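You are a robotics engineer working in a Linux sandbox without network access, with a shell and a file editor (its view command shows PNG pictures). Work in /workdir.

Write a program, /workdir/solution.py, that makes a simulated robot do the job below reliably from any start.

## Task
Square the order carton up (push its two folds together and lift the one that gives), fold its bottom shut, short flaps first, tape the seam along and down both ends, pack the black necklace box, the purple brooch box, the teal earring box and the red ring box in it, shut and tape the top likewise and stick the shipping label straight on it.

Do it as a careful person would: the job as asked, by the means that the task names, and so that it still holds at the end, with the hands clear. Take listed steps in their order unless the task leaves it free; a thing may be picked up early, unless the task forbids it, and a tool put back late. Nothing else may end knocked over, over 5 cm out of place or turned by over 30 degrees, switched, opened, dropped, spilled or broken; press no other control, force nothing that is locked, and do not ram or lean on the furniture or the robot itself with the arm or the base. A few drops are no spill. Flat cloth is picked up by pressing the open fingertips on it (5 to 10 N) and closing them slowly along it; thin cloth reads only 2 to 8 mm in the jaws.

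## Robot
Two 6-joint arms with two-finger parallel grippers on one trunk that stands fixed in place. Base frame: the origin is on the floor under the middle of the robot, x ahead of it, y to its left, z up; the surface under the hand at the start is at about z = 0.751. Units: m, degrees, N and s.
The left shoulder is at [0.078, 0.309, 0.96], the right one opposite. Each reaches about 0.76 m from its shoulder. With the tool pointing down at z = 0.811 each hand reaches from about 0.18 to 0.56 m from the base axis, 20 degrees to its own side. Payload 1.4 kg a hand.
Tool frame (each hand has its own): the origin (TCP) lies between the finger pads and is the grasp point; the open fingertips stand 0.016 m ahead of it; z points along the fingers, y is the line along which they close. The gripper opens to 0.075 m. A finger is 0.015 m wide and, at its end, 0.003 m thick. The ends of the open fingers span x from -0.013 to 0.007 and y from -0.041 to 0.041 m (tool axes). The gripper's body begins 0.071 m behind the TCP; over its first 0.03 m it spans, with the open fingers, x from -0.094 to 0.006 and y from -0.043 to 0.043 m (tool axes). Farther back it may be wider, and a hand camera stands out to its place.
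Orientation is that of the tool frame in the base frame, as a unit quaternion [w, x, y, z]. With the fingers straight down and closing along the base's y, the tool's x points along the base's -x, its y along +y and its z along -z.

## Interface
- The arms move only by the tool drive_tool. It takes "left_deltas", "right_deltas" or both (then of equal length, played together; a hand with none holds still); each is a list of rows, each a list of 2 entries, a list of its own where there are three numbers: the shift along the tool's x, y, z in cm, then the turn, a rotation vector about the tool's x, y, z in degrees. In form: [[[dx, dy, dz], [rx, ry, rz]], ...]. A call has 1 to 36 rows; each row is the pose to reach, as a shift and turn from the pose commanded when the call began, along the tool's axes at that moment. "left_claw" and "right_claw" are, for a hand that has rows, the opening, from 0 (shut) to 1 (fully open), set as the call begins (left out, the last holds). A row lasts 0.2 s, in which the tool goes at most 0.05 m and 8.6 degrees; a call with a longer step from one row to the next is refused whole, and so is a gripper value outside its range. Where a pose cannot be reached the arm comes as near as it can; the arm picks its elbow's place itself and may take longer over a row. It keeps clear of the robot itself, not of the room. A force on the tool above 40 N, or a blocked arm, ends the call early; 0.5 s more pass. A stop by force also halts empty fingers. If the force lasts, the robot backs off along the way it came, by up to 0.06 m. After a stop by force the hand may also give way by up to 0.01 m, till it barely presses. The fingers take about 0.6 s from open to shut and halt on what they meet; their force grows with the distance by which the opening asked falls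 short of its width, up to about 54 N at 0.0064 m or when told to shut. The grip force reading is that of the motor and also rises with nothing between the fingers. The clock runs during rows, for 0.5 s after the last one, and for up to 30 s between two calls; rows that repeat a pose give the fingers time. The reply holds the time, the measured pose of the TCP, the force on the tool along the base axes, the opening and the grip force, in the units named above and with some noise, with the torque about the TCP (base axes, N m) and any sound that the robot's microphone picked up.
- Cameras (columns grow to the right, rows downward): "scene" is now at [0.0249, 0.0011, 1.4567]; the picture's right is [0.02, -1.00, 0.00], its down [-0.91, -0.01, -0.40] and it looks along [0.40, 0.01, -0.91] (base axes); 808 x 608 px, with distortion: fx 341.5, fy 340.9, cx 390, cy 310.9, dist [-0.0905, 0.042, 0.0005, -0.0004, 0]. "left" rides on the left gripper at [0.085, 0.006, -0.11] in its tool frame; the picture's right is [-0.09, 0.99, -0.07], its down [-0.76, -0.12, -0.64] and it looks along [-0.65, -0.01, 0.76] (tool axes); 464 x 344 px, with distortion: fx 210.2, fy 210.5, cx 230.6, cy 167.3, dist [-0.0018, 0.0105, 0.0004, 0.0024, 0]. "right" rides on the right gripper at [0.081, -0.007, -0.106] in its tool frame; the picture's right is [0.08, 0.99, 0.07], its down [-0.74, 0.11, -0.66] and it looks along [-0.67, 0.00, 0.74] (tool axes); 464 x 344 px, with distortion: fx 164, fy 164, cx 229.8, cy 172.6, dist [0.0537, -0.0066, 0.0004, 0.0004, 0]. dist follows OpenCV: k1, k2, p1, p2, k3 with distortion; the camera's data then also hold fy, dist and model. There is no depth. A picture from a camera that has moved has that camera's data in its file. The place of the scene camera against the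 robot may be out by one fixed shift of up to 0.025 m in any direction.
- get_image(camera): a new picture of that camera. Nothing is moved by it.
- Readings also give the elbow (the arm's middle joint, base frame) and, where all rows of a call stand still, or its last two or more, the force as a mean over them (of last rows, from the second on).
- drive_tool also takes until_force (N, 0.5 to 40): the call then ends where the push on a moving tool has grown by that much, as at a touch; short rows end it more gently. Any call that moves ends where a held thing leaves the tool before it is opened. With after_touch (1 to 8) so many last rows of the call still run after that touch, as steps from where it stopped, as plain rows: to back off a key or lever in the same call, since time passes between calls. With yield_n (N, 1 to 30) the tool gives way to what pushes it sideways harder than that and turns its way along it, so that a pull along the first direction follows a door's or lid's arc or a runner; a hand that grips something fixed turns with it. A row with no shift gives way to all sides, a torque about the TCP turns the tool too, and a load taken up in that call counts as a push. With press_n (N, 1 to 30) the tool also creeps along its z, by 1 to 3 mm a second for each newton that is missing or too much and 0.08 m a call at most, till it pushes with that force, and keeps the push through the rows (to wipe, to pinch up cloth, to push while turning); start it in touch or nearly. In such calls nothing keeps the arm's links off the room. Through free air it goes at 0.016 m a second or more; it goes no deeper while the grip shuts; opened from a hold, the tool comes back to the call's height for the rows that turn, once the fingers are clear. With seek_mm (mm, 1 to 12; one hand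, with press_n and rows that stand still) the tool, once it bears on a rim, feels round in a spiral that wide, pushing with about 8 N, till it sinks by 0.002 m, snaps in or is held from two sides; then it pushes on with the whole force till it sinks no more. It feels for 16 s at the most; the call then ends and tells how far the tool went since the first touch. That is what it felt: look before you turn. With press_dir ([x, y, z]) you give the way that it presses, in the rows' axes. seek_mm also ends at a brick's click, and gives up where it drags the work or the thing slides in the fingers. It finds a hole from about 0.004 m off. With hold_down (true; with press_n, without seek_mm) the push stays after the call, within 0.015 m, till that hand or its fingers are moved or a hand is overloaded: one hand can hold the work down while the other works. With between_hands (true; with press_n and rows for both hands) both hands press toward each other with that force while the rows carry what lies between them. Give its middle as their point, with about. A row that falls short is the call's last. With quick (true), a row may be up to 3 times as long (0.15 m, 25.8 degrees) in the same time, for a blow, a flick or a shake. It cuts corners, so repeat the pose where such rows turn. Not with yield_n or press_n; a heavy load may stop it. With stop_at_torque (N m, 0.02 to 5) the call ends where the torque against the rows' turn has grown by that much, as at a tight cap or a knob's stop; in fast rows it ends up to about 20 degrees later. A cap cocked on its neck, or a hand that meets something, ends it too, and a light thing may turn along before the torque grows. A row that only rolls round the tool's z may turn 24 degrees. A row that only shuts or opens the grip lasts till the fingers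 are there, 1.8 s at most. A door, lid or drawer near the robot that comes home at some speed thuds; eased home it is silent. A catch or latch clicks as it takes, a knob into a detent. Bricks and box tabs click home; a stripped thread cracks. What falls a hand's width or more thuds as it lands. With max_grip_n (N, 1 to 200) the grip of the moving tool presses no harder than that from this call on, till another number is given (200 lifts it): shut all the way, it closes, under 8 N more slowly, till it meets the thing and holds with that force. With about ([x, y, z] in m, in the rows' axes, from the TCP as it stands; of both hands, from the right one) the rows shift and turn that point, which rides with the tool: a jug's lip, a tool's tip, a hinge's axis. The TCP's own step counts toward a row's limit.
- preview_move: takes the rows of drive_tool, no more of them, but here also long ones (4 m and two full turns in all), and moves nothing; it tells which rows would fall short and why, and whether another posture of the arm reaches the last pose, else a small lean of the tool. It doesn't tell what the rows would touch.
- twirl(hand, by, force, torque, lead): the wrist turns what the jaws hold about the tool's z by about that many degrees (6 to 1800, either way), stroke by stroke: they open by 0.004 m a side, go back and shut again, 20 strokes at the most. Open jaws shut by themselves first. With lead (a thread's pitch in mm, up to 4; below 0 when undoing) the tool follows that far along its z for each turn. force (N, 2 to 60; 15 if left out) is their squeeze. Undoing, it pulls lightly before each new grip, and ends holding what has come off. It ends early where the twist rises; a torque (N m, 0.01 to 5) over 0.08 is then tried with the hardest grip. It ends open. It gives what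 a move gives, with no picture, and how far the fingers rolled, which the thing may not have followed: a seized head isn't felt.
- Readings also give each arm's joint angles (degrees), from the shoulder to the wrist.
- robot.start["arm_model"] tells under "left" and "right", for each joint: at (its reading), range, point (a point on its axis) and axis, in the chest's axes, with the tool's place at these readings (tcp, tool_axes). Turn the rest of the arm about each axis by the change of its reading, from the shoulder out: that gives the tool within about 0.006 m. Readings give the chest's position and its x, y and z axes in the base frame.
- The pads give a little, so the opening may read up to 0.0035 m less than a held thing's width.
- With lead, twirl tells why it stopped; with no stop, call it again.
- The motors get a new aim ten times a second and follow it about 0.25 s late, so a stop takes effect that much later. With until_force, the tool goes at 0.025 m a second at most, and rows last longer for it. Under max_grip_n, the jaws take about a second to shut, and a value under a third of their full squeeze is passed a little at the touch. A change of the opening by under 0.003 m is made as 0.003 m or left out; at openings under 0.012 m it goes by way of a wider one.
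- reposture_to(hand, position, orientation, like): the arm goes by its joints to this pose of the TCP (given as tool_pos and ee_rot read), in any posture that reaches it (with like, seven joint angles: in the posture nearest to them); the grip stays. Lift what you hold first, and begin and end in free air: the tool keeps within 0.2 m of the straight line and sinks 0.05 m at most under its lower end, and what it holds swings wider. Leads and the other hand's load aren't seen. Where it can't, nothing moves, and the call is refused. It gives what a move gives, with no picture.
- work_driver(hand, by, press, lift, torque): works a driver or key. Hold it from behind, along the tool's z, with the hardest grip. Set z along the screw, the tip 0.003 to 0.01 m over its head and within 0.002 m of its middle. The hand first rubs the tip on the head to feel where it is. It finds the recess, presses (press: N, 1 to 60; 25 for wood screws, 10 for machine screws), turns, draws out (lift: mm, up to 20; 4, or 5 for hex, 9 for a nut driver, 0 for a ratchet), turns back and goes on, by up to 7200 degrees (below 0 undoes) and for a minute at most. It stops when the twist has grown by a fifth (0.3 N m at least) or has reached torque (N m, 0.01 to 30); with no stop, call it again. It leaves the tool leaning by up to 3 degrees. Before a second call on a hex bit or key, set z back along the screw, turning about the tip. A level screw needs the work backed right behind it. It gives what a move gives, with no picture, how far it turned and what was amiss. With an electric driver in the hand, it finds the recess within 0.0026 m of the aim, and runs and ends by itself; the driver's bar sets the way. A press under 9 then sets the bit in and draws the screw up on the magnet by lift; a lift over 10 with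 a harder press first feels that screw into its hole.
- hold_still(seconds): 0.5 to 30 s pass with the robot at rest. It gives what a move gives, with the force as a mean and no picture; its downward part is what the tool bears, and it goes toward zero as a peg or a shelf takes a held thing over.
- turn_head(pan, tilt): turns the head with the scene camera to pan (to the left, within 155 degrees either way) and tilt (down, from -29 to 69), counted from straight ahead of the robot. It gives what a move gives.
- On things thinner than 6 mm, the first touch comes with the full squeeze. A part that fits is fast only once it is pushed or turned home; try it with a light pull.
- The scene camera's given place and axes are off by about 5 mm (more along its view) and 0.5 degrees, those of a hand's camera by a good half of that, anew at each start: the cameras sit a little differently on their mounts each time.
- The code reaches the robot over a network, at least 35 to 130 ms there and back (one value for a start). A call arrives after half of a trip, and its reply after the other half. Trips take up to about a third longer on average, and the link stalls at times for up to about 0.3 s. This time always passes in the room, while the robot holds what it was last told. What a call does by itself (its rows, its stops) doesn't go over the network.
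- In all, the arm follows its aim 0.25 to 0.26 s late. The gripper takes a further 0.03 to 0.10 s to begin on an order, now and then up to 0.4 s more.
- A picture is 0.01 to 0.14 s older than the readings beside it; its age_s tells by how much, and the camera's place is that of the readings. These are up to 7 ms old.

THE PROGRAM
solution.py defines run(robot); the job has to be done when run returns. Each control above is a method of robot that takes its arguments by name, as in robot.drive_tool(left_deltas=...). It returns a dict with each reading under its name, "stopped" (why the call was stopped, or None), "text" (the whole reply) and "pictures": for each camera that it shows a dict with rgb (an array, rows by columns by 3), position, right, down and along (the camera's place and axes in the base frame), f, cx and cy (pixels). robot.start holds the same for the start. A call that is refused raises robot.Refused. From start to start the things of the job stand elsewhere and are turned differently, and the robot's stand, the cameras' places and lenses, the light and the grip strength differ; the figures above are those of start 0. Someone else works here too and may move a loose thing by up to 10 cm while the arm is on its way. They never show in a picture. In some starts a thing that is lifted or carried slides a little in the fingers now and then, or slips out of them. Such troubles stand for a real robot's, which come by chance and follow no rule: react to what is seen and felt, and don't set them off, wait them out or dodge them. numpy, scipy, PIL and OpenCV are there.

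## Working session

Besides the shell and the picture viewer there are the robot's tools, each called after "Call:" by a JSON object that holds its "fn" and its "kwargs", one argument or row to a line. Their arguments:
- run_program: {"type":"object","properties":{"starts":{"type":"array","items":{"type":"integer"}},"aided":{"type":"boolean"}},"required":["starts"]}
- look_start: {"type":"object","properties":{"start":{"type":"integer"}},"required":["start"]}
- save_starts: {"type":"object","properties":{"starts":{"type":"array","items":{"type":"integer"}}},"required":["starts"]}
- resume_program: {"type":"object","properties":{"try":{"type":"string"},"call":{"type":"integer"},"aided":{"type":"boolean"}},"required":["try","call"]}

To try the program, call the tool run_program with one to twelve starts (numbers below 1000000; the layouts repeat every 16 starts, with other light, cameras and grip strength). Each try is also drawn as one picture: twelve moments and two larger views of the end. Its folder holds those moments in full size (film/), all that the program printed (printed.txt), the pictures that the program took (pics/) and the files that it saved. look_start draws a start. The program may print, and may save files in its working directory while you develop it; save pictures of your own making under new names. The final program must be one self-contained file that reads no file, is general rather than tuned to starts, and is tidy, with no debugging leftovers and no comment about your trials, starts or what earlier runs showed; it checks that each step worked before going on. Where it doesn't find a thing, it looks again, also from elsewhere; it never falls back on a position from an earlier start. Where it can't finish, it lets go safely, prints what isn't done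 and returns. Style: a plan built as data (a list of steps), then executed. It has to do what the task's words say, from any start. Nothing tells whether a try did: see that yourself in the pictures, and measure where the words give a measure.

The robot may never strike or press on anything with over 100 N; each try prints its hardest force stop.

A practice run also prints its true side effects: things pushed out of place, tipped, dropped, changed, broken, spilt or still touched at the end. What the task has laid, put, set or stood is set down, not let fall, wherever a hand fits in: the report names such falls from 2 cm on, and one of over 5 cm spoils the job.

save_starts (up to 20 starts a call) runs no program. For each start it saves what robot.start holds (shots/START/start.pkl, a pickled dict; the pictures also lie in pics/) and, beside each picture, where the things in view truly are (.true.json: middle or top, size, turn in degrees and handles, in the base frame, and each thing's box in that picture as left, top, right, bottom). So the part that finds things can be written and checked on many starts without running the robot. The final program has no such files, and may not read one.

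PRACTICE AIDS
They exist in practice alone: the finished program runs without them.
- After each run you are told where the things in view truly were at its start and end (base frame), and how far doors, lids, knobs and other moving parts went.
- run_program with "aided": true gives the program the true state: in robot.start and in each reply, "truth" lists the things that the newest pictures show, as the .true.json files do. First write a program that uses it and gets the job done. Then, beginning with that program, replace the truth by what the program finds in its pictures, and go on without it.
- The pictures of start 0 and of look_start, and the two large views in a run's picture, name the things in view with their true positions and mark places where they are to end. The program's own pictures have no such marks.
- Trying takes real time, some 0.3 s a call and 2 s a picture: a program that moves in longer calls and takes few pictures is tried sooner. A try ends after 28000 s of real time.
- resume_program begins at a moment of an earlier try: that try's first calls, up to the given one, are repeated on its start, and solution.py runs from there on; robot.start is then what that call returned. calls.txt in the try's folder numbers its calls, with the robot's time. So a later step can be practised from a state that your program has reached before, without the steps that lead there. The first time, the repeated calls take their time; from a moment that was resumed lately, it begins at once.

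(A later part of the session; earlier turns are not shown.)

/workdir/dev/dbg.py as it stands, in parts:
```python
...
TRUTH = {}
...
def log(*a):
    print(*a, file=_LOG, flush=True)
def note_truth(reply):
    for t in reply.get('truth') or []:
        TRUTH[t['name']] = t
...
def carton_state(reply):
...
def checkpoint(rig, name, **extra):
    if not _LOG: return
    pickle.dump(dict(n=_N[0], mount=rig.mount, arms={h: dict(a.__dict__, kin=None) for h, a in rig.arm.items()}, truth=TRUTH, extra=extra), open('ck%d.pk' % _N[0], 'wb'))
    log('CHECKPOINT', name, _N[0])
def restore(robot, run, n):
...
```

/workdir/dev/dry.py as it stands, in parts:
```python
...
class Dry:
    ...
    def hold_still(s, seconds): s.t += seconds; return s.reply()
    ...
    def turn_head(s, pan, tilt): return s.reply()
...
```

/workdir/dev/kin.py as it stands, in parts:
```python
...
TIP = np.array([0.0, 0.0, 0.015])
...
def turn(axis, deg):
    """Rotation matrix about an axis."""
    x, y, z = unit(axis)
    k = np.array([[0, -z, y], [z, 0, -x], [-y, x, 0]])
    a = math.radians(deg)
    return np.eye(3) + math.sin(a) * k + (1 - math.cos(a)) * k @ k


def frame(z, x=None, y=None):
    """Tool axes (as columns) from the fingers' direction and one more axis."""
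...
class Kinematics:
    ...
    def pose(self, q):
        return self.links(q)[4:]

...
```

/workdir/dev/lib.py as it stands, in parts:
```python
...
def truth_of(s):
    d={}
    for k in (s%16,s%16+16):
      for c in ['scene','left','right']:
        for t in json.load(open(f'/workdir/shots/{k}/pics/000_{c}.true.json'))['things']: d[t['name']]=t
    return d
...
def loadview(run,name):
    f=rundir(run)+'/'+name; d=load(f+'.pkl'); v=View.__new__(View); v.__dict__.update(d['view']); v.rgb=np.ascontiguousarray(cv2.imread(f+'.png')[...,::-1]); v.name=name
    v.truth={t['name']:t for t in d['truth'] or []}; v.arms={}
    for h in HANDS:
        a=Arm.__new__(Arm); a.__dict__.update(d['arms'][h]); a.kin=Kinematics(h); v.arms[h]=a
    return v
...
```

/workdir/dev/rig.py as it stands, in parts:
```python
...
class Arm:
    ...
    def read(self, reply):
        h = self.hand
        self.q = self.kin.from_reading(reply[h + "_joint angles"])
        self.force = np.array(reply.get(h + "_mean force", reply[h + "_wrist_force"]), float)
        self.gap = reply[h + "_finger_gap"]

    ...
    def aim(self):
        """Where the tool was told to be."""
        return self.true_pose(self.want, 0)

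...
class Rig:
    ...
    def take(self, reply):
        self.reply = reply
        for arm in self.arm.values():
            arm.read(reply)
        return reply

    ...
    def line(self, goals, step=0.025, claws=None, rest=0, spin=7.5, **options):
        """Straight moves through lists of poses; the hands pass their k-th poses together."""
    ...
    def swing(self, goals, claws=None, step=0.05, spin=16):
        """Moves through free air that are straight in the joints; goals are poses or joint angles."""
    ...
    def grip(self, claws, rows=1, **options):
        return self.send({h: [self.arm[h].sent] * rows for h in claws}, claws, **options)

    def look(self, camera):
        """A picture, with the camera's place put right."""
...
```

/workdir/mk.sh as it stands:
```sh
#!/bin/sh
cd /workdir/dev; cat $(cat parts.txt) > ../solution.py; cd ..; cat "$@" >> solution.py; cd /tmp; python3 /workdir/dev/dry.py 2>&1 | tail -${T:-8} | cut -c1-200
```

Call:
{"fn": "resume_program", "kwargs": {
  "try": "007_start3",
  "call": 40,
  "aided": true
}}

```text
start 3: the program ran to its end; ended at 51 s after 16 calls; force stops 0; side effects: order carton is still touched; order carton back is still touched; order carton left is still touched; picture: runs/011_start3/film.png
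truly, at the start (base frame, m): order carton middle [0.466, -0.13, 0.746], turned -87.0 degrees; black necklace box middle [0.392, 0.201, 0.759], turned -120.0 degrees; order carton inside top [0.424, -0.132, 0.82], turned -87.0 degrees; purple brooch box middle [0.351, 0.082, 0.761], turned -90.0 degrees; teal earring box middle [0.457, 0.096, 0.76], turned -101.0 degrees; red ring box middle [0.498, 0.204, 0.765], turned -83.0 degrees; shipping label middle [0.595, 0.101, 0.82], turned -95.0 degrees; order carton left bottom flap middle [0.384, -0.101, 0.752], turned to 0.0 degrees (shut 90.0, open 0.0); order carton front bottom flap middle [0.382, -0.133, 0.746], turned to 0.0 degrees (shut 90.0, open 0.0); order carton left wall middle [0.465, -0.097, 0.752], turned to 2.0 degrees (shut 90.0, open 0.0); order carton back bottom flap middle [0.389, -0.278, 0.755], turned to 0.0 degrees (shut 90.0, open 0.0); order carton back wall middle [0.473, -0.274, 0.755], turned to 178.0 degrees (shut 90.0, open 0.0); order carton left top flap middle [0.545, -0.093, 0.752], turned to 0.0 degrees (shut 90.0, open 0.0); order carton front top flap middle [0.55, -0.126, 0.746], turned to 0.0 degrees (shut 90.0, open 0.0); order carton back top flap middle [0.557, -0.271, 0.755], turned to 0.0 degrees (shut 90.0, open 0.0); label feeder middle [0.621, 0.098, 0.782], turned -95.0 degrees
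truly, at the end (base frame, m): order carton middle [0.467, -0.121, 0.747], turned -88.0 degrees; black necklace box middle [0.392, 0.201, 0.759], turned -120.0 degrees; order carton inside top [0.425, -0.123, 0.821], turned -88.0 degrees; purple brooch box middle [0.351, 0.082, 0.761], turned -90.0 degrees; teal earring box middle [0.457, 0.096, 0.76], turned -101.0 degrees; red ring box middle [0.498, 0.204, 0.765], turned -83.0 degrees; shipping label middle [0.595, 0.101, 0.82], turned -95.0 degrees; order carton left wall middle [0.465, -0.088, 0.76], turned to 7.6 degrees (shut 90.0, open 0.0); order carton left bottom flap middle [0.385, -0.091, 0.759], turned to 0.0 degrees (shut 90.0, open 0.0); order carton back wall middle [0.473, -0.264, 0.769], turned to 172.4 degrees (shut 90.0, open 0.0); order carton right bottom flap middle [0.394, -0.301, 0.756], turned to -0.0 degrees (shut 90.0, open 0.0); order carton left top flap middle [0.546, -0.084, 0.76], turned to 0.0 degrees (shut 90.0, open 0.0); red tape gun middle [0.552, -0.458, 0.774], turned 28.0 degrees; order carton back bottom flap middle [0.389, -0.268, 0.769], turned to 0.0 degrees (shut 90.0, open 0.0); order carton front bottom flap middle [0.383, -0.124, 0.747], turned to 0.0 degrees (shut 90.0, open 0.0); order carton back top flap middle [0.557, -0.261, 0.769], turned to 0.0 degrees (shut 90.0, open 0.0)
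truly, parts that move: order carton left bottom flap turns from 90 (shut) to 0 (open) degrees: 0 at the start, 0 to 0 on the way, 0 at the end; order carton front bottom flap turns from 90 (shut) to 0 (open) degrees: 0 at the start, 0 to 0 on the way, 0 at the end; order carton left wall turns from 90 (shut) to 0 (open) degrees: 2 at the start, 2 to 7.6 on the way, 7.6 at the end; order carton back bottom flap turns from 90 (shut) to 0 (open) degrees: 0 at the start, 0 to 0 on the way, 0 at the end; order carton back wall turns from 90 (shut) to 0 (open) degrees: 178 at the start, 172.4 to 178 on the way, 172.4 at the end; order carton left top flap turns from 90 (shut) to 0 (open) degrees: 0 at the start, 0 to 0 on the way, 0 at the end; order carton front top flap turns from 90 (shut) to 0 (open) degrees: 0 at the start, 0 to 0 on the way, 0 at the end; order carton back top flap turns from 90 (shut) to 0 (open) degrees: 0 at the start, 0 to 0 on the way, 0 at the end
```

```bash
cd /workdir && ./lg 70 200
```

```text
/workdir/runs/011_start3/
PIC 041s label[0.595,0.101,0.82] y-95 t0
TILT 8 -8
25.158444244583677 36.78684703641326
#42 t=35 l[458 -7 877] e[1 -3 1] f[-8 4 0] g0.0 r[473 -395 877] e[-1 1 -1] f[-6 0 -2] g34.0  gun[0.552,-0.458,0.774] y28 t0 lw=2.0
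#43 t=37 l[455 -9 768] e[-2 -2 -1] f[6 -3 0] g0.0 r[472 -394 770] e[-2 0 -1] f[0 0 2] g34.0  
#44 t=38 l[455 -10 758] e[-2 0 2] f[-8 4 3] g0.0 r[472 -391 760] e[-2 0 -1] f[2 -1 2] g34.0  
#45 t=39 l[456 -12 758] e[-1 3 2] f[-7 5 2] g0.0 r[473 -383 759] e[-1 -1 -1] f[6 -2 -3] g34.0  
#46 t=41 l[455 -13 757] e[-2 1 1] f[-4 7 9] g0.0 r[474 -377 760] e[0 5 -1] f[6 -6 -2] g34.0  
#47 t=43 r[472 -377 768] e[-1 6 -2] f[2 -5 -3] g34.0  
#48 t=44 l[455 -14 758] e[-2 1 2] f[6 6 9] g0.0 r[474 -375 772] e[0 7 1] f[3 -10 -1] g34.0  
#49 t=46 r[474 -376 773] e[0 6 2] f[-2 -8 -1] g34.0  
#50 t=47 l[454 -14 758] e[-3 1 2] f[-7 16 8] g0.0 r[474 -374 773] e[0 8 2] f[0 -14 0] g34.0  lw=8
#51 t=49 r[474 -374 774] e[1 8 3] f[3 -14 -1] g34.0  
PIC 052s 

PIC 054l C[0.467,-0.121,0.747] y-88 t0
PIC 055r 
PIC 056s 
```

```bash
cd /workdir
cat >> dev/dbg.py <<'E'
def wall(): return TRUTH['order carton left wall']['now']
OFF = np.array([-.0035, .0005, -.0025])
def folds(z0):
    T = TRUTH
    u = turn(Z, T['order carton']['yaw']) @ X; v = np.cross(Z, u)
    A = np.array(T['order carton']['centre']) + OFF - 0.105 * u; A[2] = z0
    return A, u, v
def wait(g, s):
    r = g.take(g.robot.hold_still(seconds=s)); note_truth(r); log('wait', s, carton_state(r))
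def bye(g):
    g.robot.turn_head(pan=150, tilt=-25)
E
cat > dev/exp7.py <<'E'

def run(robot):
    g, ex = restore(robot, 7, 40); z0 = ex['z0']
    L, Rr = g.arm['left'], g.arm['right']
    g.look('scene')
    tip = np.array([0.007, 0, 0.015])
    A, u, v = folds(z0)
    RL = turn(v, -19) @ frame(-Z, x=-v); RR = turn(v, -8) @ frame(-Z, x=-u)
    pl = A - RL @ [0, -0.003, 0.015]; pr = A + 0.355 * u - RR @ tip
    g.swing({'left': (pl - 0.012 * u + 0.12 * Z, RL), 'right': (pr + 0.012 * u + 0.12 * Z, RR)}, claws={'left': 0., 'right': 0.6})
    g.line({'left': (pl - 0.01 * u + 0.012 * Z, RL), 'right': (pr + 0.01 * u + 0.012 * Z, RR)}, step=0.015)
    g.line({'left': (pl - 0.007 * u + 0.0 * Z, RL), 'right': (pr + 0.007 * u + 0.001 * Z, RR)}, step=0.005, push={'left': -6 * Z})
    o = pr - 0.008 * u + 0.001 * Z
    g.line({'right': (o, RR)}, step=0.005, rest=1)
    g.line({'left': L.aim, 'right': Rr.aim}, rest=4, push={'left': 5 * u - 6 * Z, 'right': -7 * u})
    g.line({'left': L.aim, 'right': (o + 0.012 * Z, RR)}, step=0.002, push={'left': 14 * u - 6 * Z, 'right': -17 * u})
    g.line({'left': L.aim, 'right': (o + 0.024 * Z - 0.003 * u, RR)}, step=0.003)
    arc = lambda a, r=0.145: (o - 0.145 * u + 0.002 * Z + turn(-v, a) @ u * r - (0.006 + 0.006 * min(1, a / 90)) * Z, RR)
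    g.line({'left': L.aim, 'right': [arc(15), arc(20)]}, step=0.004, push={'left': 2 * u - 6 * Z, 'right': -3 * u})
    g.line({'left': L.aim, 'right': [arc(a) for a in range(25, 61, 5)]}, step=0.013, push={'left': - 6 * Z, 'right': -1 * u})
    g.line({'right': [arc(a) for a in range(65, 91, 5)]}, step=0.013, push={'right': 0 * u})
    g.look('scene'); checkpoint(g, 'at 90', z0=z0, u=u, v=v, A=A - 0.008 * u)
    g.line({'right': [arc(a) for a in range(85, 59, -5)]}, step=0.013); wait(g, 3)
    g.line({'right': [arc(a) for a in range(65, 111, 5)]}, step=0.013); wait(g, 1)
    g.line({'right': [arc(a) for a in range(105, 59, -5)]}, step=0.013); wait(g, 3)
    g.line({'right': [arc(a) for a in range(65, 111, 5)]}, step=0.013); wait(g, 15)
    g.line({'right': [arc(a) for a in range(105, 59, -5)]}, step=0.013); wait(g, 3)
    g.look('scene')
    g.line({'right': [arc(a) for a in range(65, 126, 5)]}, step=0.013); wait(g, 1)
    g.line({'right': [arc(a) for a in range(120, 59, -5)]}, step=0.013); wait(g, 3); wait(g, 20)
    g.look('scene'); bye(g)
E
./mk.sh dev/exp7.py
```

```text
wait 1 
wait 3 
wait 15 
wait 3 
wait 1 
wait 3 
wait 20 
dry ok: 30 calls, 86 s
```

Call:
{"fn": "resume_program", "kwargs": {
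  "try": "007_start3",
  "call": 40,
  "aided": true
}}

```text
start 3: the program ran to its end; ended at 125 s after 30 calls; force stops 0; side effects: the hand isn't clear of order carton; picture: runs/012_start3/film.png
truly, at the start (base frame, m): order carton middle [0.466, -0.13, 0.746], turned -87.0 degrees; black necklace box middle [0.392, 0.201, 0.759], turned -120.0 degrees; order carton inside top [0.424, -0.132, 0.82], turned -87.0 degrees; purple brooch box middle [0.351, 0.082, 0.761], turned -90.0 degrees; teal earring box middle [0.457, 0.096, 0.76], turned -101.0 degrees; red ring box middle [0.498, 0.204, 0.765], turned -83.0 degrees; shipping label middle [0.595, 0.101, 0.82], turned -95.0 degrees; order carton left bottom flap middle [0.384, -0.101, 0.752], turned to 0.0 degrees (shut 90.0, open 0.0); order carton front bottom flap middle [0.382, -0.133, 0.746], turned to 0.0 degrees (shut 90.0, open 0.0); order carton left wall middle [0.465, -0.097, 0.752], turned to 2.0 degrees (shut 90.0, open 0.0); order carton back bottom flap middle [0.389, -0.278, 0.755], turned to 0.0 degrees (shut 90.0, open 0.0); order carton back wall middle [0.473, -0.274, 0.755], turned to 178.0 degrees (shut 90.0, open 0.0); order carton left top flap middle [0.545, -0.093, 0.752], turned to 0.0 degrees (shut 90.0, open 0.0); order carton front top flap middle [0.55, -0.126, 0.746], turned to 0.0 degrees (shut 90.0, open 0.0); order carton back top flap middle [0.557, -0.271, 0.755], turned to 0.0 degrees (shut 90.0, open 0.0); label feeder middle [0.621, 0.098, 0.782], turned -95.0 degrees
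truly, at the end (base frame, m): order carton back wall middle [0.46, -0.222, 0.856], turned to 132.9 degrees (shut 90.0, open 0.0); order carton back top flap middle [0.544, -0.225, 0.856], turned to 0.0 degrees (shut 90.0, open 0.0); order carton back bottom flap middle [0.375, -0.219, 0.856], turned to 0.0 degrees (shut 90.0, open 0.0); red tape gun middle [0.552, -0.458, 0.774], turned 28.0 degrees; leaflet middle [0.878, -0.311, 0.939], turned -88.0 degrees; order slip middle [0.595, 0.382, 0.745], turned -68.0 degrees; bracelet sleeve middle [0.652, -0.697, 0.751], turned -90.0 degrees
truly, parts that move: order carton left bottom flap turns from 90 (shut) to 0 (open) degrees: 0 at the start, 0 to 0 on the way, -0 at the end; order carton front bottom flap turns from 90 (shut) to 0 (open) degrees: 0 at the start, 0 to 0.6 on the way, 0.6 at the end; order carton left wall turns from 90 (shut) to 0 (open) degrees: 2 at the start, 2 to 125.5 on the way, 47.1 at the end; order carton back bottom flap turns from 90 (shut) to 0 (open) degrees: 0 at the start, 0 to 0 on the way, 0 at the end; order carton back wall turns from 90 (shut) to 0 (open) degrees: 178 at the start, 54.5 to 178 on the way, 132.9 at the end; order carton left top flap turns from 90 (shut) to 0 (open) degrees: 0 at the start, 0 to 3.4 on the way, 1.3 at the end; order carton front top flap turns from 90 (shut) to 0 (open) degrees: 0 at the start, 0 to 0.5 on the way, 0.5 at the end; order carton back top flap turns from 90 (shut) to 0 (open) degrees: 0 at the start, 0 to 0 on the way, 0 at the end
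```

```bash
cd /workdir && ./lg 70 200
```

```text
/workdir/runs/012_start3/
PIC 041s label[0.595,0.101,0.82] y-95 t0
#42 t=34 l[457 -8 878] e[1 -3 2] f[3 -2 1] g0.0 r[475 -395 878] e[-1 1 -1] f[-5 0 -1] g45.0  gun[0.552,-0.458,0.774] y28 t0 lw=2.0
#43 t=37 l[453 -7 767] e[-3 0 -1] f[-5 3 2] g0.0 r[475 -394 770] e[-1 0 0] f[0 1 2] g45.0  
#44 t=38 l[450 -7 757] e[-6 3 1] f[1 0 8] g0.0 r[475 -392 759] e[-1 -1 0] f[2 -1 2] g45.0  
#45 t=39 r[475 -378 759] e[-1 -2 -1] f[5 -1 -2] g45.0  
#46 t=41 l[448 -8 758] e[-7 2 2] f[-8 9 10] g0.0 r[475 -371 760] e[-1 5 0] f[6 -7 -3] g45.0  
#47 t=42 l[447 -9 757] e[-9 1 1] f[0 14 11] g0.0 r[476 -369 774] e[1 7 2] f[1 -16 -1] g45.0  lw=8
#48 t=44 l[447 -9 757] e[-9 1 1] f[-1 14 7] g0.0 r[476 -367 788] e[1 6 4] f[2 -16 0] g45.0  lw=14
#49 t=46 l[449 -7 757] e[-6 2 1] f[-3 4 9] g0.0 r[475 -367 803] e[0 0 -1] f[-3 -3 -2] g45.0  lw=8
#50 t=48 l[450 -6 757] e[-5 3 2] f[-7 4 9] g0.0 r[477 -340 883] e[6 -36 6] f[2 -8 0] g45.0  lw=22
#51 t=50 r[467 -247 895] e[-1 -16 0] f[-9 -6 0] g45.0  ltf=3.4 lw=84
PIC 052s C[0.464,-0.119,0.747] y-88 t0
CHECKPOINT at 90 52
#53 t=52 r[471 -308 876] e[0 -5 -1] f[-3 0 2] g45.0  C[0.464,-0.118,0.748] y-88 t1 ltf=1.4 lw=57
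wait 3 
#55 t=58 r[464 -193 887] e[-2 -11 1] f[-8 -4 -1] g45.0  C[0.456,-0.18,0.752] y-92 t3 fbf=1 lw=126
wait 1 C[0.456,-0.181,0.752] y-92 t3 ltf=1.3 lw=125
#57 t=62 r[468 -313 885] e[-4 -9 8] f[0 -2 4] g45.0  C[0.463,-0.152,0.746] y-92 t0 lw=57
wait 3 C[0.463,-0.142,0.746] y-91 t0 lw=52
#59 t=68 r[466 -182 886] e[1 0 0] f[-5 -2 0] g45.0  C[0.463,-0.141,0.746] y-91 t0
wait 15 
#61 t=86 r[470 -304 877] e[-2 -1 -1] f[1 0 3] g45.0  
wait 3 
PIC 063s 
#64 t=93 r[463 -149 870] e[0 -1 2] f[-5 -2 0] g45.0  C[0.463,-0.124,0.746] y-92 t0 lw=47
wait 1 
#66 t=98 r[471 -304 876] e[-1 0 -1] f[0 0 3] g45.0  
wait 3 
wait 20 
PIC 069s 
```

View /workdir/runs/012_start3/film.png

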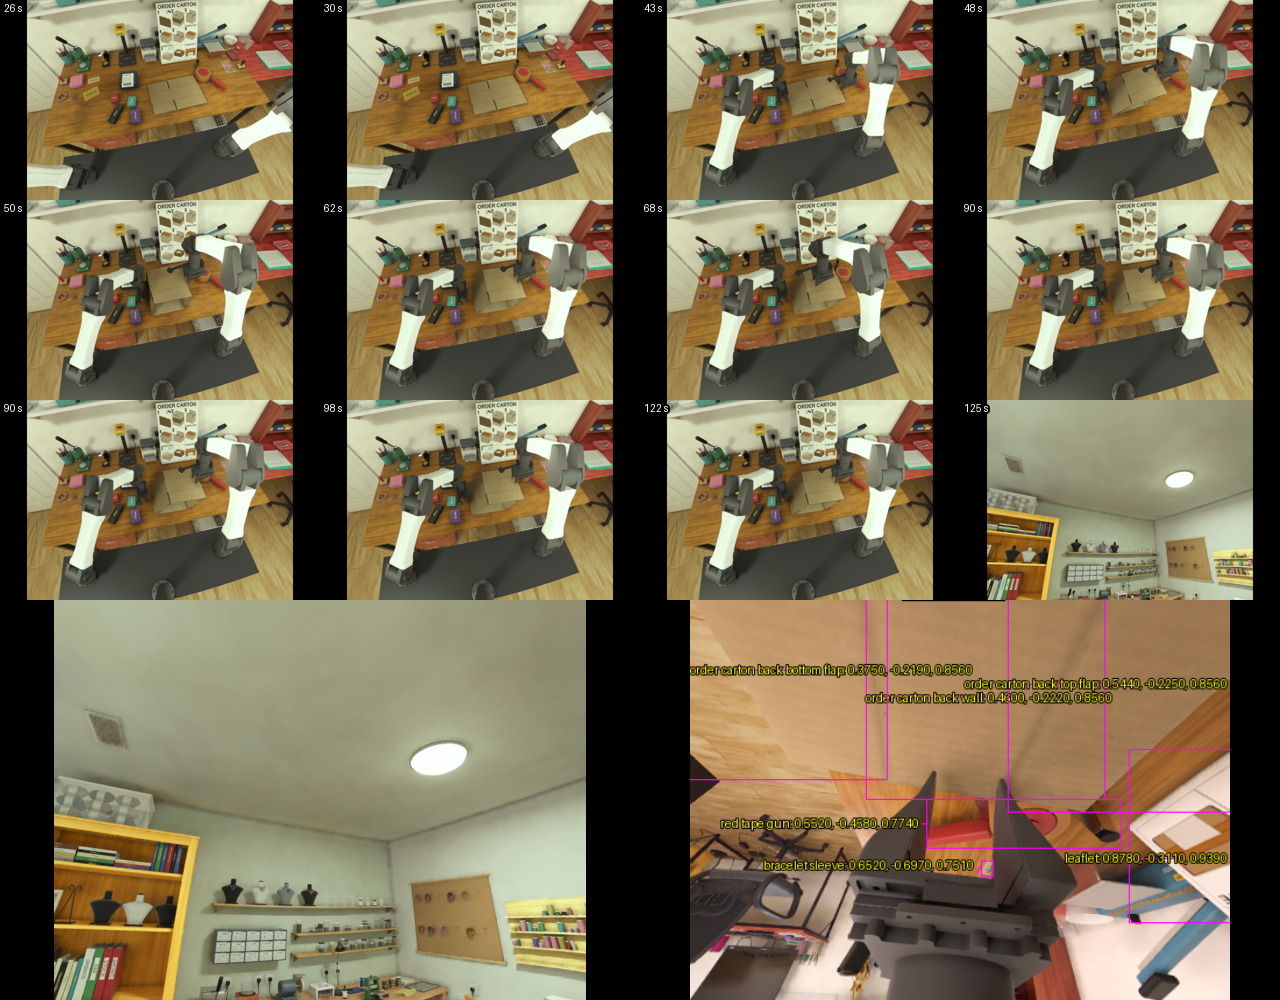

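```bash
cd /workdir && python3 - <<'E'
s=open('dev/exp7.py').read()
i=s.index("    arc = lambda")
s=s[:i]+'''    def arc(a, r=0.145, drop=0.004):
        R = turn(v, -8 - max(0, a - 40) * 0.35) @ frame(-Z, x=-u)
        return o + RR @ tip - R @ tip - 0.145 * u + turn(-v, a) @ u * r - drop * Z, R
    def stop(a):
        R = turn(v, -a) @ frame(-Z, x=-v); return A - 0.007 * u - R @ [0, -0.003, 0.015] + 0.003 * Z, R
    g.line({'left': [stop(22), stop(25)], 'right': [arc(15), arc(20)]}, step=0.006, push={'left': 7 * u - 6 * Z, 'right': -9 * u})
    g.line({'left': [stop(a) for a in (30, 35, 40, 45)], 'right': [arc(a) for a in range(25, 41, 5)]}, step=0.013, push={'left': 4 * u - 6 * Z, 'right': -6 * u - Z})
    g.line({'left': stop(52), 'right': [arc(a) for a in range(45, 71, 5)]}, step=0.013, push={'left': 2 * u - 6 * Z, 'right': -4 * u - 2 * Z})
    g.look('scene')
    g.line({'left': L.aim, 'right': (Rr.aim[0] + 0.08 * u - 0.02 * Z, Rr.aim[1])}, step=0.008, push={'left': - 6 * Z, 'right': 0 * u}); wait(g, 3)
    checkpoint(g, 'opened', z0=z0, u=u, v=v, A=A - 0.008 * u)
    R = turn(v, -30) @ frame(-Z, x=-u); B = A + 0.202 * u
    at = lambda a: (B + 0.09 * Z + (0.003 + 0.087 / math.tan(math.radians(a))) * u - R @ tip, R)
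    for a, t in ((90, 1), (90, 15), (100, 1), (110, 1), (120, 1)):
        g.line({'right': [at(45), at(a)]}, step=0.012); wait(g, t)
        g.line({'right': at(45)}, step=0.012); wait(g, 3)
    wait(g, 20)
    g.look('scene'); bye(g)
'''
open('dev/exp7.py','w').write(s)
E
./mk.sh dev/exp7.py
```

```text
wait 1 
wait 3 
wait 1 
wait 3 
wait 1 
wait 3 
wait 20 
dry ok: 37 calls, 103 s
```

Call:
{"fn": "resume_program", "kwargs": {
  "try": "007_start3",
  "call": 40,
  "aided": true
}}

```text
start 3: the program ran to its end; ended at 144 s after 37 calls; force stops 0; side effects: order carton left is still touched; order label is still touched; order earring is still touched; picture: runs/013_start3/film.png
truly, at the start (base frame, m): order carton middle [0.466, -0.13, 0.746], turned -87.0 degrees; black necklace box middle [0.392, 0.201, 0.759], turned -120.0 degrees; order carton inside top [0.424, -0.132, 0.82], turned -87.0 degrees; purple brooch box middle [0.351, 0.082, 0.761], turned -90.0 degrees; teal earring box middle [0.457, 0.096, 0.76], turned -101.0 degrees; red ring box middle [0.498, 0.204, 0.765], turned -83.0 degrees; shipping label middle [0.595, 0.101, 0.82], turned -95.0 degrees; order carton left bottom flap middle [0.384, -0.101, 0.752], turned to 0.0 degrees (shut 90.0, open 0.0); order carton front bottom flap middle [0.382, -0.133, 0.746], turned to 0.0 degrees (shut 90.0, open 0.0); order carton left wall middle [0.465, -0.097, 0.752], turned to 2.0 degrees (shut 90.0, open 0.0); order carton back bottom flap middle [0.389, -0.278, 0.755], turned to 0.0 degrees (shut 90.0, open 0.0); order carton back wall middle [0.473, -0.274, 0.755], turned to 178.0 degrees (shut 90.0, open 0.0); order carton left top flap middle [0.545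, -0.093, 0.752], turned to 0.0 degrees (shut 90.0, open 0.0); order carton front top flap middle [0.55, -0.126, 0.746], turned to 0.0 degrees (shut 90.0, open 0.0); order carton back top flap middle [0.557, -0.271, 0.755], turned to 0.0 degrees (shut 90.0, open 0.0); label feeder middle [0.621, 0.098, 0.782], turned -95.0 degrees
truly, at the end (base frame, m): order carton back wall middle [0.474, -0.265, 0.812], turned to 154.0 degrees (shut 90.0, open 0.0); order carton back bottom flap middle [0.39, -0.269, 0.812], turned to 0.0 degrees (shut 90.0, open 0.0); order carton back top flap middle [0.558, -0.262, 0.812], turned to 0.0 degrees (shut 90.0, open 0.0); red tape gun middle [0.552, -0.458, 0.774], turned 28.0 degrees; leaflet middle [0.878, -0.311, 0.939], turned -88.0 degrees; order slip middle [0.595, 0.382, 0.745], turned -68.0 degrees; bracelet sleeve middle [0.652, -0.697, 0.751], turned -90.0 degrees
truly, parts that move: order carton left bottom flap turns from 90 (shut) to 0 (open) degrees: 0 at the start, 0 to 0 on the way, 0 at the end; order carton front bottom flap turns from 90 (shut) to 0 (open) degrees: 0 at the start, 0 to 0.5 on the way, 0.5 at the end; order carton left wall turns from 90 (shut) to 0 (open) degrees: 2 at the start, 2 to 83.2 on the way, 26.1 at the end; order carton back bottom flap turns from 90 (shut) to 0 (open) degrees: 0 at the start, 0 to 0 on the way, 0 at the end; order carton back wall turns from 90 (shut) to 0 (open) degrees: 178 at the start, 96.8 to 178 on the way, 154 at the end; order carton left top flap turns from 90 (shut) to 0 (open) degrees: 0 at the start, 0 to 0 on the way, 0 at the end; order carton front top flap turns from 90 (shut) to 0 (open) degrees: 0 at the start, 0 to 0.1 on the way, 0.1 at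 the end; order carton back top flap turns from 90 (shut) to 0 (open) degrees: 0 at the start, 0 to 0 on the way, 0 at the end
```

```bash
cd /workdir && ./lg 70 200
```

```text
/workdir/runs/013_start3/
PIC 041s label[0.595,0.101,0.82] y-95 t0
#42 t=34 l[457 -8 878] e[1 -3 2] f[3 -2 1] g0.0 r[475 -395 878] e[-1 1 -1] f[-5 0 -1] g45.0  gun[0.552,-0.458,0.774] y28 t0 lw=2.0
#43 t=37 l[453 -10 767] e[-2 -3 -2] f[8 -4 -1] g0.0 r[475 -394 770] e[-1 0 -1] f[1 1 2] g45.0  
#44 t=38 l[450 -8 758] e[-6 2 1] f[-3 2 8] g0.0 r[475 -391 759] e[-1 0 -1] f[0 0 2] g45.0  
#45 t=39 r[475 -378 759] e[0 -2 -1] f[6 -1 -1] g45.0  
#46 t=41 l[449 -8 758] e[-7 2 2] f[-4 7 10] g0.0 r[474 -371 759] e[-1 5 -1] f[-3 -6 0] g45.0  
#47 t=43 l[447 -9 758] e[-9 0 2] f[-4 17 10] g0.0 r[477 -370 775] e[1 6 3] f[4 -16 -1] g45.0  lw=8
#48 t=44 l[447 -10 758] e[-8 0 2] f[2 12 8] g0.0 r[476 -367 788] e[1 6 5] f[0 -17 0] g45.0  lw=14
#49 t=46 l[448 -9 758] e[-8 0 0] f[0 5 5] g0.0 r[475 -362 806] e[0 5 0] f[0 -8 -2] g45.0  lw=21
#50 t=47 l[452 -7 755] e[-4 -2 0] f[0 3 12] g0.0 r[475 -339 852] e[1 3 3] f[4 -6 0] g45.0  lw=43
#51 t=49 l[456 -13 761] e[0 -9 8] f[-3 0 13] g0.0 r[474 -267 899] e[4 11 6] f[-7 -3 3] g45.0  lw=83
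PIC 052s C[0.47,-0.131,0.752] y-87 t3
#53 t=52 l[456 -14 762] e[1 -10 9] f[-3 -1 13] g0.0 r[473 -355 871] e[-2 3 -2] f[-2 0 1] g45.0  C[0.468,-0.132,0.751] y-87 t3 lw=26
wait 3 
CHECKPOINT opened 54
#55 t=58 r[466 -228 848] e[-1 0 -2] f[-6 -3 0] g45.0  
wait 1 
#57 t=62 r[471 -314 849] e[-1 0 -1] f[7 2 0] g45.0  
wait 3 
#59 t=68 r[468 -228 848] e[0 0 -1] f[-6 -4 0] g45.0  
wait 15 
#61 t=86 r[471 -316 849] e[-1 -1 -1] f[9 4 1] g45.0  
wait 3 
#63 t=92 r[467 -212 848] e[0 1 -1] f[-8 -4 -1] g45.0  
wait 1 C[0.468,-0.132,0.751] y-88 t3
#65 t=96 r[473 -315 848] e[0 -1 -1] f[5 1 0] g45.0  
wait 3 
#67 t=102 r[465 -196 848] e[-1 0 -1] f[-7 -4 -1] g45.0  
wait 1 
#69 t=106 r[471 -314 848] e[-1 1 -1] f[3 1 0] g45.0  
wait 3 
#71 t=113 r[464 -177 848] e[-1 0 -2] f[-7 -4 -1] g45.0  
wait 1 
#73 t=117 r[472 -316 849] e[-1 -1 -1] f[6 2 1] g45.0  
wait 3 
wait 20 C[0.469,-0.132,0.751] y-88 t3
PIC 076s 
```

```bash
cd /workdir && cat > dev/exp8.py <<'E'

def run(robot):
    g, ex = restore(robot, 13, 54); z0 = ex['z0']
    L, Rr = g.arm['left'], g.arm['right']
    g.look('scene')
    A, u, v = folds(z0)
    P = np.array(TRUTH['order carton back bottom flap']['pivot']) + OFF + 0.03 * u
    R = frame(-Z + 0.3 * v, x=-v)
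    at = lambda a: (P + turn(u, a) @ (-0.05 * v + 0.005 * Z) - R @ TIP, R)
    g.swing({'right': (at(0)[0] + 0.05 * Z, R)}, claws={'right': 0})
    for a, t in ((25, 0.5), (50, 0.5), (50, 20), (50, 30)):
        g.line({'right': [at(b) for b in range(0, a + 1, 25)]}, step=0.012); wait(g, t)
        g.line({'right': [at(b) for b in range(a, -26, -25)]}, step=0.012); wait(g, 3); wait(g, 10)
    tip = np.array([0.007, 0, 0.015])
    A, u, v = folds(z0); B = A + 0.21 * u + 0.003 * Z
    def arc(a, r=0.145):
        R = turn(v, -8 - max(0, a - 40) * 0.35) @ frame(-Z, x=-u)
        return B - R @ tip + turn(-v, a) @ u * r - 0.012 * Z, R
    a0 = wall() - 3
    g.line({'right': [(Rr.aim[0] + 0.04 * Z, Rr.aim[1]), (arc(a0)[0] + 0.02 * u + 0.05 * Z, arc(a0)[1]), (arc(a0)[0] + 0.02 * u, arc(a0)[1]), arc(a0)]}, claws={'right': 0.6})
    g.line({'right': [arc(a) for a in range(25, 41, 5)]}, step=0.013, push={'right': -4 * u - Z})
    g.line({'right': [arc(a) for a in range(45, 76, 5)]}, step=0.013, push={'right': -4 * u - 2 * Z})
    for k in range(3): wait(g, 10); log(Rr.force, L.force, Rr.pose[0])
    g.look('scene')
    g.line({'right': (Rr.aim[0] + 0.1 * u - 0.02 * Z, Rr.aim[1])}, step=0.008, push={'right': 0 * u}); wait(g, 3); wait(g, 20)
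    g.look('scene'); bye(g)
E
./mk.sh dev/exp8.py | tail -1
```

```text
dry ok: 34 calls, 182 s
```

Call:
{"fn": "resume_program", "kwargs": {
  "try": "013_start3",
  "call": 54,
  "aided": true
}}

```text
start 3: the program ran to its end; ended at 252 s after 34 calls; force stops 0; side effects: order carton left is still touched; order label is still touched; order earring is still touched; picture: runs/014_start3/film.png
truly, at the start (base frame, m): order carton middle [0.466, -0.13, 0.746], turned -87.0 degrees; black necklace box middle [0.392, 0.201, 0.759], turned -120.0 degrees; order carton inside top [0.424, -0.132, 0.82], turned -87.0 degrees; purple brooch box middle [0.351, 0.082, 0.761], turned -90.0 degrees; teal earring box middle [0.457, 0.096, 0.76], turned -101.0 degrees; red ring box middle [0.498, 0.204, 0.765], turned -83.0 degrees; shipping label middle [0.595, 0.101, 0.82], turned -95.0 degrees; order carton left bottom flap middle [0.384, -0.101, 0.752], turned to 0.0 degrees (shut 90.0, open 0.0); order carton front bottom flap middle [0.382, -0.133, 0.746], turned to 0.0 degrees (shut 90.0, open 0.0); order carton left wall middle [0.465, -0.097, 0.752], turned to 2.0 degrees (shut 90.0, open 0.0); order carton back bottom flap middle [0.389, -0.278, 0.755], turned to 0.0 degrees (shut 90.0, open 0.0); order carton back wall middle [0.473, -0.274, 0.755], turned to 178.0 degrees (shut 90.0, open 0.0); order carton left top flap middle [0.545, -0.093, 0.752], turned to 0.0 degrees (shut 90.0, open 0.0); order carton front top flap middle [0.55, -0.126, 0.746], turned to 0.0 degrees (shut 90.0, open 0.0); order carton back top flap middle [0.557, -0.271, 0.755], turned to 0.0 degrees (shut 90.0, open 0.0); label feeder middle [0.621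, 0.098, 0.782], turned -95.0 degrees
truly, at the end (base frame, m): order carton back wall middle [0.471, -0.251, 0.838], turned to 142.4 degrees (shut 90.0, open 0.0); order carton back bottom flap middle [0.387, -0.254, 0.837], turned to 0.4 degrees (shut 90.0, open 0.0); order carton back top flap middle [0.555, -0.248, 0.838], turned to 0.0 degrees (shut 90.0, open 0.0); red tape gun middle [0.552, -0.458, 0.774], turned 28.0 degrees; bracelet sleeve middle [0.652, -0.697, 0.751], turned -90.0 degrees; leaflet middle [0.878, -0.311, 0.939], turned -88.0 degrees; order slip middle [0.595, 0.382, 0.745], turned -68.0 degrees
truly, parts that move: order carton left bottom flap turns from 90 (shut) to 0 (open) degrees: 0 at the start, 0 to 0 on the way, 0 at the end; order carton front bottom flap turns from 90 (shut) to 0 (open) degrees: 0 at the start, 0 to 0.5 on the way, 0.4 at the end; order carton left wall turns from 90 (shut) to 0 (open) degrees: 2 at the start, 2 to 86.5 on the way, 37.6 at the end; order carton back bottom flap turns from 90 (shut) to 0 (open) degrees: 0 at the start, 0 to 0.4 on the way, 0.4 at the end; order carton back wall turns from 90 (shut) to 0 (open) degrees: 178 at the start, 93.5 to 178 on the way, 142.4 at the end; order carton left top flap turns from 90 (shut) to 0 (open) degrees: 0 at the start, 0 to 0 on the way, 0 at the end; order carton front top flap turns from 90 (shut) to 0 (open) degrees: 0 at the start, 0 to 0.1 on the way, 0.1 at the end; order carton back top flap turns from 90 (shut) to 0 (open) degrees: 0 at the start, 0 to 0 on the way, 0 at the end
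```

```bash
cd /workdir && ./lg 70 200
```

```text
/workdir/runs/014_start3/
PIC 055s C[0.468,-0.132,0.751] y-87 t3 gun[0.552,-0.458,0.774] y28 t0 label[0.595,0.101,0.82] y-95 t0 lw=26
#56 t=57 r[371 -299 878] e[0 0 -1] f[7 0 0] g0.0  
#57 t=59 r[372 -298 807] e[-2 1 0] f[0 -1 2] g0.0  C[0.469,-0.132,0.751] y-88 t3 lw=18
wait 0.5 
#59 t=62 r[376 -298 848] e[-1 1 -2] f[-2 0 -4] g0.0  
wait 3 
wait 10 
#62 t=78 r[382 -298 788] e[-3 0 0] f[-6 -2 3] g0.0  C[0.47,-0.132,0.751] y-88 t3 lw=10
wait 0.5 
#64 t=81 r[376 -298 849] e[-1 1 -1] f[-2 0 -3] g0.0  
wait 3 
wait 10 
#67 t=96 r[383 -297 788] e[-2 1 0] f[-5 -2 1] g0.0  
wait 20 
#69 t=119 r[377 -297 849] e[0 2 -1] f[0 0 -3] g0.0  
wait 3 
wait 10 
#72 t=135 r[382 -297 788] e[-2 1 -1] f[-4 0 1] g0.0  
wait 30 label[0.595,0.101,0.821] y-95 t0
#74 t=167 r[377 -298 849] e[-1 1 -1] f[0 0 -4] g0.0  label[0.595,0.101,0.82] y-95 t0
wait 3 
wait 10 C[0.47,-0.132,0.751] y-88 t2 label[0.595,0.102,0.82] y-96 t0
#77 t=186 r[479 -388 771] e[3 -3 3] f[4 -1 -1] g44.7  C[0.47,-0.132,0.751] y-88 t3
#78 t=188 r[475 -354 845] e[1 -2 2] f[0 -5 0] g44.7  lw=43
#79 t=190 r[472 -264 891] e[0 11 0] f[-3 -3 3] g44.7  C[0.467,-0.132,0.752] y-88 t3 lw=86
wait 10 
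[-4.07 -2.84  1.94] [-4.77 -1.82 12.77] [ 0.472 -0.264  0.891]
wait 10 
[-4.02 -2.79  2.02] [-4.74 -1.86 12.76] [ 0.472 -0.264  0.891]
wait 10 
[-4.09 -2.8   1.93] [-4.7  -1.78 12.66] [ 0.472 -0.264  0.891]
PIC 083s 
#84 t=224 r[473 -372 868] e[-2 3 -2] f[4 0 1] g44.7  C[0.467,-0.132,0.751] y-88 t3 lw=38
wait 3 
wait 20 
PIC 087s 
```

```bash
cd /workdir && cat > dev/exp9.py <<'E'

def run(robot):
    g, ex = restore(robot, 13, 54); z0 = ex['z0']
    L, Rr = g.arm['left'], g.arm['right']
    g.look('scene')
    tip = np.array([0.007, 0, 0.015])
    A, u, v = folds(z0); B = A + 0.21 * u + 0.003 * Z
    def arc(a):
        R = turn(v, -8 - max(0, a - 40) * 0.45) @ frame(-Z, x=-u)
        return B - R @ tip + turn(-v, a) @ (u * np.interp(a, [20, 70], [0.145, 0.115]) - 0.003 * Z), R
    g.line({'right': [(arc(15)[0] + 0.02 * u + 0.05 * Z, arc(15)[1]), (arc(15)[0] + 0.02 * u, arc(15)[1]), arc(15)]}, claws={'right': 0.6})
    for top in (84, 92, 100, 108, 116, 124):
        g.line({'right': [arc(a) for a in range(20, top + 1, 8)]}, step=0.02, push={'right': -4 * u}); wait(g, 1)
        g.line({'right': [arc(a) for a in range(top, 59, -8)]}, step=0.01, push={'right': 0 * u})
        g.line({'right': [arc(a) for a in range(52, 19, -8)]}, step=0.02); wait(g, 3)
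    wait(g, 20)
    g.look('scene'); bye(g)
E
./mk.sh dev/exp9.py | tail -1
```

```text
<run_path>.Trouble: a joint of the right arm would pass its end
```

Call:
{"fn": "resume_program", "kwargs": {
  "try": "013_start3",
  "call": 54,
  "aided": true
}}

```text
start 3: the program crashed; ended at 118 s after 27 calls; force stops 0; side effects: order label is still touched; order earring is still touched; picture: runs/015_start3/film.png
truly, at the start (base frame, m): order carton middle [0.466, -0.13, 0.746], turned -87.0 degrees; black necklace box middle [0.392, 0.201, 0.759], turned -120.0 degrees; order carton inside top [0.424, -0.132, 0.82], turned -87.0 degrees; purple brooch box middle [0.351, 0.082, 0.761], turned -90.0 degrees; teal earring box middle [0.457, 0.096, 0.76], turned -101.0 degrees; red ring box middle [0.498, 0.204, 0.765], turned -83.0 degrees; shipping label middle [0.595, 0.101, 0.82], turned -95.0 degrees; order carton left bottom flap middle [0.384, -0.101, 0.752], turned to 0.0 degrees (shut 90.0, open 0.0); order carton front bottom flap middle [0.382, -0.133, 0.746], turned to 0.0 degrees (shut 90.0, open 0.0); order carton left wall middle [0.465, -0.097, 0.752], turned to 2.0 degrees (shut 90.0, open 0.0); order carton back bottom flap middle [0.389, -0.278, 0.755], turned to 0.0 degrees (shut 90.0, open 0.0); order carton back wall middle [0.473, -0.274, 0.755], turned to 178.0 degrees (shut 90.0, open 0.0); order carton left top flap middle [0.545, -0.093, 0.752], turned to 0.0 degrees (shut 90.0, open 0.0); order carton front top flap middle [0.55, -0.126, 0.746], turned to 0.0 degrees (shut 90.0, open 0.0); order carton back top flap middle [0.557, -0.271, 0.755], turned to 0.0 degrees (shut 90.0, open 0.0); label feeder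 middle [0.621, 0.098, 0.782], turned -95.0 degrees
truly, at the end (base frame, m): order carton middle [0.468, -0.14, 0.746], turned -88.0 degrees; black necklace box middle [0.392, 0.201, 0.759], turned -120.0 degrees; order carton inside top [0.425, -0.142, 0.82], turned -88.0 degrees; purple brooch box middle [0.351, 0.082, 0.761], turned -90.0 degrees; teal earring box middle [0.458, 0.093, 0.763], turned -101.0 degrees; red ring box middle [0.498, 0.204, 0.765], turned -83.0 degrees; shipping label middle [0.595, 0.101, 0.82], turned -95.0 degrees; order carton left wall middle [0.465, -0.058, 0.817], turned to 70.5 degrees (shut 90.0, open 0.0); order carton left bottom flap middle [0.385, -0.06, 0.817], turned to 0.0 degrees (shut 90.0, open 0.0); order carton left top flap middle [0.546, -0.057, 0.817], turned to 1.4 degrees (shut 90.0, open 0.0); red tape gun middle [0.552, -0.458, 0.774], turned 28.0 degrees; order carton right bottom flap middle [0.39, -0.273, 0.816], turned to -0.0 degrees (shut 90.0, open 0.0); order carton front bottom flap middle [0.383, -0.143, 0.747], turned to 0.5 degrees (shut 90.0, open 0.0); label feeder middle [0.621, 0.099, 0.782], turned -95.0 degrees; order carton back wall middle [0.469, -0.189, 0.886], turned to 109.5 degrees (shut 90.0, open 0.0); order carton back top flap middle [0.553, -0.186, 0.887], turned to -1.3 degrees (shut 90.0, open 0.0)
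truly, parts that move: order carton left bottom flap turns from 90 (shut) to 0 (open) degrees: 0 at the start, 0 to 0 on the way, 0 at the end; order carton front bottom flap turns from 90 (shut) to 0 (open) degrees: 0 at the start, 0 to 0.5 on the way, 0.5 at the end; order carton left wall turns from 90 (shut) to 0 (open) degrees: 2 at the start, 2 to 122.8 on the way, 70.5 at the end; order carton back bottom flap turns from 90 (shut) to 0 (open) degrees: 0 at the start, 0 to 0 on the way, 0 at the end; order carton back wall turns from 90 (shut) to 0 (open) degrees: 178 at the start, 57.2 to 178 on the way, 109.5 at the end; order carton left top flap turns from 90 (shut) to 0 (open) degrees: 0 at the start, 0 to 8.5 on the way, 1.4 at the end; order carton front top flap turns from 90 (shut) to 0 (open) degrees: 0 at the start, 0 to 0 on the way, 0 at the end; order carton back top flap turns from 90 (shut) to 0 (open) degrees: 0 at the start, -2.6 to 0 on the way, -1.3 at the end
Traceback (most recent call last):
  File "solution.py", line 686, in run
    g.line({'right': [arc(a) for a in range(20, top + 1, 8)]}, step=0.02, push={'right': -4 * u}); wait(g, 1)
    ~~~~~~^^^^^^^^^^^^^^^^^^^^^^^^^^^^^^^^^^^^^^^^^^^^^^^^^^^^^^^^^^^^^^^^^^^^^^^^^^^^^^^^^^^^^^^
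  File "solution.py", line 308, in line
    return self.play({h: path + path[-1:] * rest for h, path in paths.items()}, claws, **options)
           ~~~~~~~~~^^^^^^^^^^^^^^^^^^^^^^^^^^^^^^^^^^^^^^^^^^^^^^^^^^^^^^^^^^^^^^^^^^^^^^^^^^^^^
  File "solution.py", line 285, in play
    poses = {h: self.arm[h].commands(list(path) + [path[-1]] * (n - len(path)), (push or {}).get(h)) for h, path in paths.items()}
                ~~~~~~~~~~~~~~~~~~~~^^^^^^^^^^^^^^^^^^^^^^^^^^^^^^^^^^^^^^^^^^^^^^^^^^^^^^^^^^^^^^^^
  File "solution.py", line 230, in commands
    raise Trouble(f"a joint of the {self.hand} arm would pass its end")
<run_path>.Trouble: a joint of the right arm would pass its end
```

```bash
cd /workdir && ./lg 70 200
```

```text
/workdir/runs/015_start3/
PIC 055s C[0.468,-0.132,0.751] y-87 t3 gun[0.552,-0.458,0.774] y28 t0 label[0.595,0.101,0.82] y-95 t0 lw=26
#56 t=57 r[480 -382 797] e[2 0 0] f[9 -2 -2] g45.0  
#57 t=60 r[472 -237 879] e[1 13 3] f[0 -2 2] g45.0  C[0.47,-0.132,0.753] y-87 t3 lw=99
wait 1 
#59 t=63 r[473 -303 867] e[-1 -1 1] f[6 0 1] g45.0  C[0.469,-0.132,0.752] y-88 t3 lw=72
#60 t=65 r[476 -378 808] e[-2 0 0] f[0 0 3] g45.0  C[0.47,-0.132,0.751] y-87 t3 lw=42
wait 3 
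#62 t=71 r[469 -218 876] e[-1 16 -2] f[-4 -2 -1] g45.0  C[0.47,-0.133,0.755] y-87 t2 lw=108
wait 1 C[0.468,-0.133,0.755] y-88 t3
#64 t=75 r[473 -302 865] e[-1 -1 0] f[7 0 1] g45.0  C[0.471,-0.133,0.751] y-87 t3 lw=72
#65 t=76 r[477 -378 808] e[-1 1 -1] f[0 0 2] g45.0  C[0.471,-0.133,0.751] y-87 t2 lw=50
wait 3 
#67 t=83 r[468 -201 874] e[-1 15 -3] f[-7 -4 -1] g45.0  C[0.468,-0.134,0.756] y-89 t3 lw=115
wait 1 
#69 t=87 r[472 -302 864] e[-2 0 -1] f[-2 -1 -1] g45.0  C[0.471,-0.134,0.751] y-87 t3 lw=73
#70 t=88 r[476 -378 808] e[-2 1 -1] f[-6 2 2] g45.0  C[0.471,-0.137,0.746] y-87 t0 lw=59
wait 3 
#72 t=95 r[465 -197 871] e[-3 3 -1] f[-9 -8 -1] g45.0  C[0.468,-0.141,0.747] y-89 t0 ltf=5 lw=116
wait 1 lw=117
#74 t=100 r[473 -302 866] e[0 0 0] f[6 1 1] g45.0  C[0.47,-0.14,0.746] y-88 t0 ltf=1.3 lw=74
#75 t=101 r[476 -378 808] e[-2 1 0] f[2 1 2] g45.0  lw=64
wait 3 
#77 t=108 r[465 -191 865] e[-2 -7 -1] f[-10 -12 0] g44.7  C[0.465,-0.147,0.749] y-90 t1 ktf=-2.6 ltf=8 lw=123
wait 1 
#79 t=113 r[473 -302 866] e[0 -1 0] f[2 0 -1] g45.0  C[0.468,-0.14,0.746] y-88 t0 ktf=-1.3 ltf=1.4 lw=74
#80 t=115 r[475 -378 808] e[-2 1 0] f[0 0 2] g45.0  lw=70
wait 3 
```

```bash
cd /workdir
python3 -c "
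import sys; sys.path.insert(0,'dev')
from lib import *
for s in (0,3,5):
    print(truth_of(s).get('red tape gun'))
print(loadview(8,'056r').truth.get('red tape gun'))
"
cat > dev/exp10.py <<'E'

def aim_cam(hand, eye, target, up):
    """tool pose that puts the hand camera at eye looking at target"""
    C = frame(np.array(target) - eye, x=up); R = C @ turn(Y, 41)
    return np.array(eye) - R @ [0.083, 0, -0.108], R
def run(robot):
    g, ex = restore(robot, 7, 40); z0 = ex['z0']
    L, Rr = g.arm['left'], g.arm['right']
    c = np.array([0.552, -0.458, 0.774]) + OFF; a = turn(Z, 28) @ X; b = np.cross(Z, a)
    g.swing({'right': aim_cam('right', c - 0.02 * a + 0.2 * Z - 0.04 * X, c + 0.03 * a, X * -1)})
    g.look('right')
    h = np.array(TRUTH['red tape gun']['handles'][0]) + OFF; log(TRUTH['red tape gun'])
    R = frame(-Z, x=-a)
    g.swing({'right': (h + 0.1 * Z, R)})
    g.look('right')
    g.line({'right': (h - 0.004 * Z, R)}, step=0.015); g.grip({'right': 0}, rows=3)
    g.look('right')
    g.line({'right': (h + 0.15 * Z, R)})
    checkpoint(g, 'gun lifted', z0=z0)
    R2 = turn(Z, 62) @ R
    g.swing({'right': (np.array([0.42, -0.25, 0.93]), R2)})
    nose = np.array([0.42, -0.03, 0.93])
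    for d in ([0, 0.06, 0.17], [-0.05, 0.17, 0.08], [-0.03, 0.2, 0.0]):
        g.swing({'left': aim_cam('left', nose + d, nose, Z - 0.3 * Y)})
        g.look('left')
    g.look('scene')
    for t in (45, 90):
        g.swing({'right': (np.array([0.45 + t * 0.0006, -0.25, 0.96]), turn(Y, -t) @ R2), 'left': aim_cam('left', nose + [-0.05, 0.17, 0.08], nose + [0.04, 0, 0.02], Z)})
        g.look('left'); g.look('scene')
    bye(g)
E
./mk.sh dev/exp10.py
```

```text
{'name': 'red tape gun', 'centre': [0.433, -0.507, 0.78], 'size': [0.307, 0.125, 0.058], 'yaw': 7.0, 'tilt': 0, 'foot_top_z': [0.751, 0.809], 'handles': [[0.343, -0.535, 0.78]], 'box': [-12, 19, 138, 188]}
None
None
{'name': 'red tape gun', 'centre': [0.553, -0.457, 0.774], 'size': [0.307, 0.125, 0.058], 'yaw': 28.0, 'tilt': 0, 'foot_top_z': [0.745, 0.803], 'handles': [[0.478, -0.516, 0.774]]}
    g.swing({'right': aim_cam('right', c - 0.02 * a + 0.2 * Z - 0.04 * X, c + 0.03 * a, X * -1)})
    ~~~~~~~^^^^^^^^^^^^^^^^^^^^^^^^^^^^^^^^^^^^^^^^^^^^^^^^^^^^^^^^^^^^^^^^^^^^^^^^^^^^^^^^^^^^^^
  File "/workdir/solution.py", line 316, in swing
    to = {h: self.arm[h].joints(g) if isinstance(g, tuple) else g for h, g in to.items()}
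             ~~~~~~~~~~~~~~~~~~^^^
  File "/workdir/solution.py", line 212, in joints
    raise Trouble(f"the {self.hand} arm is too short for a move")
<run_path>.Trouble: the right arm is too short for a move
```

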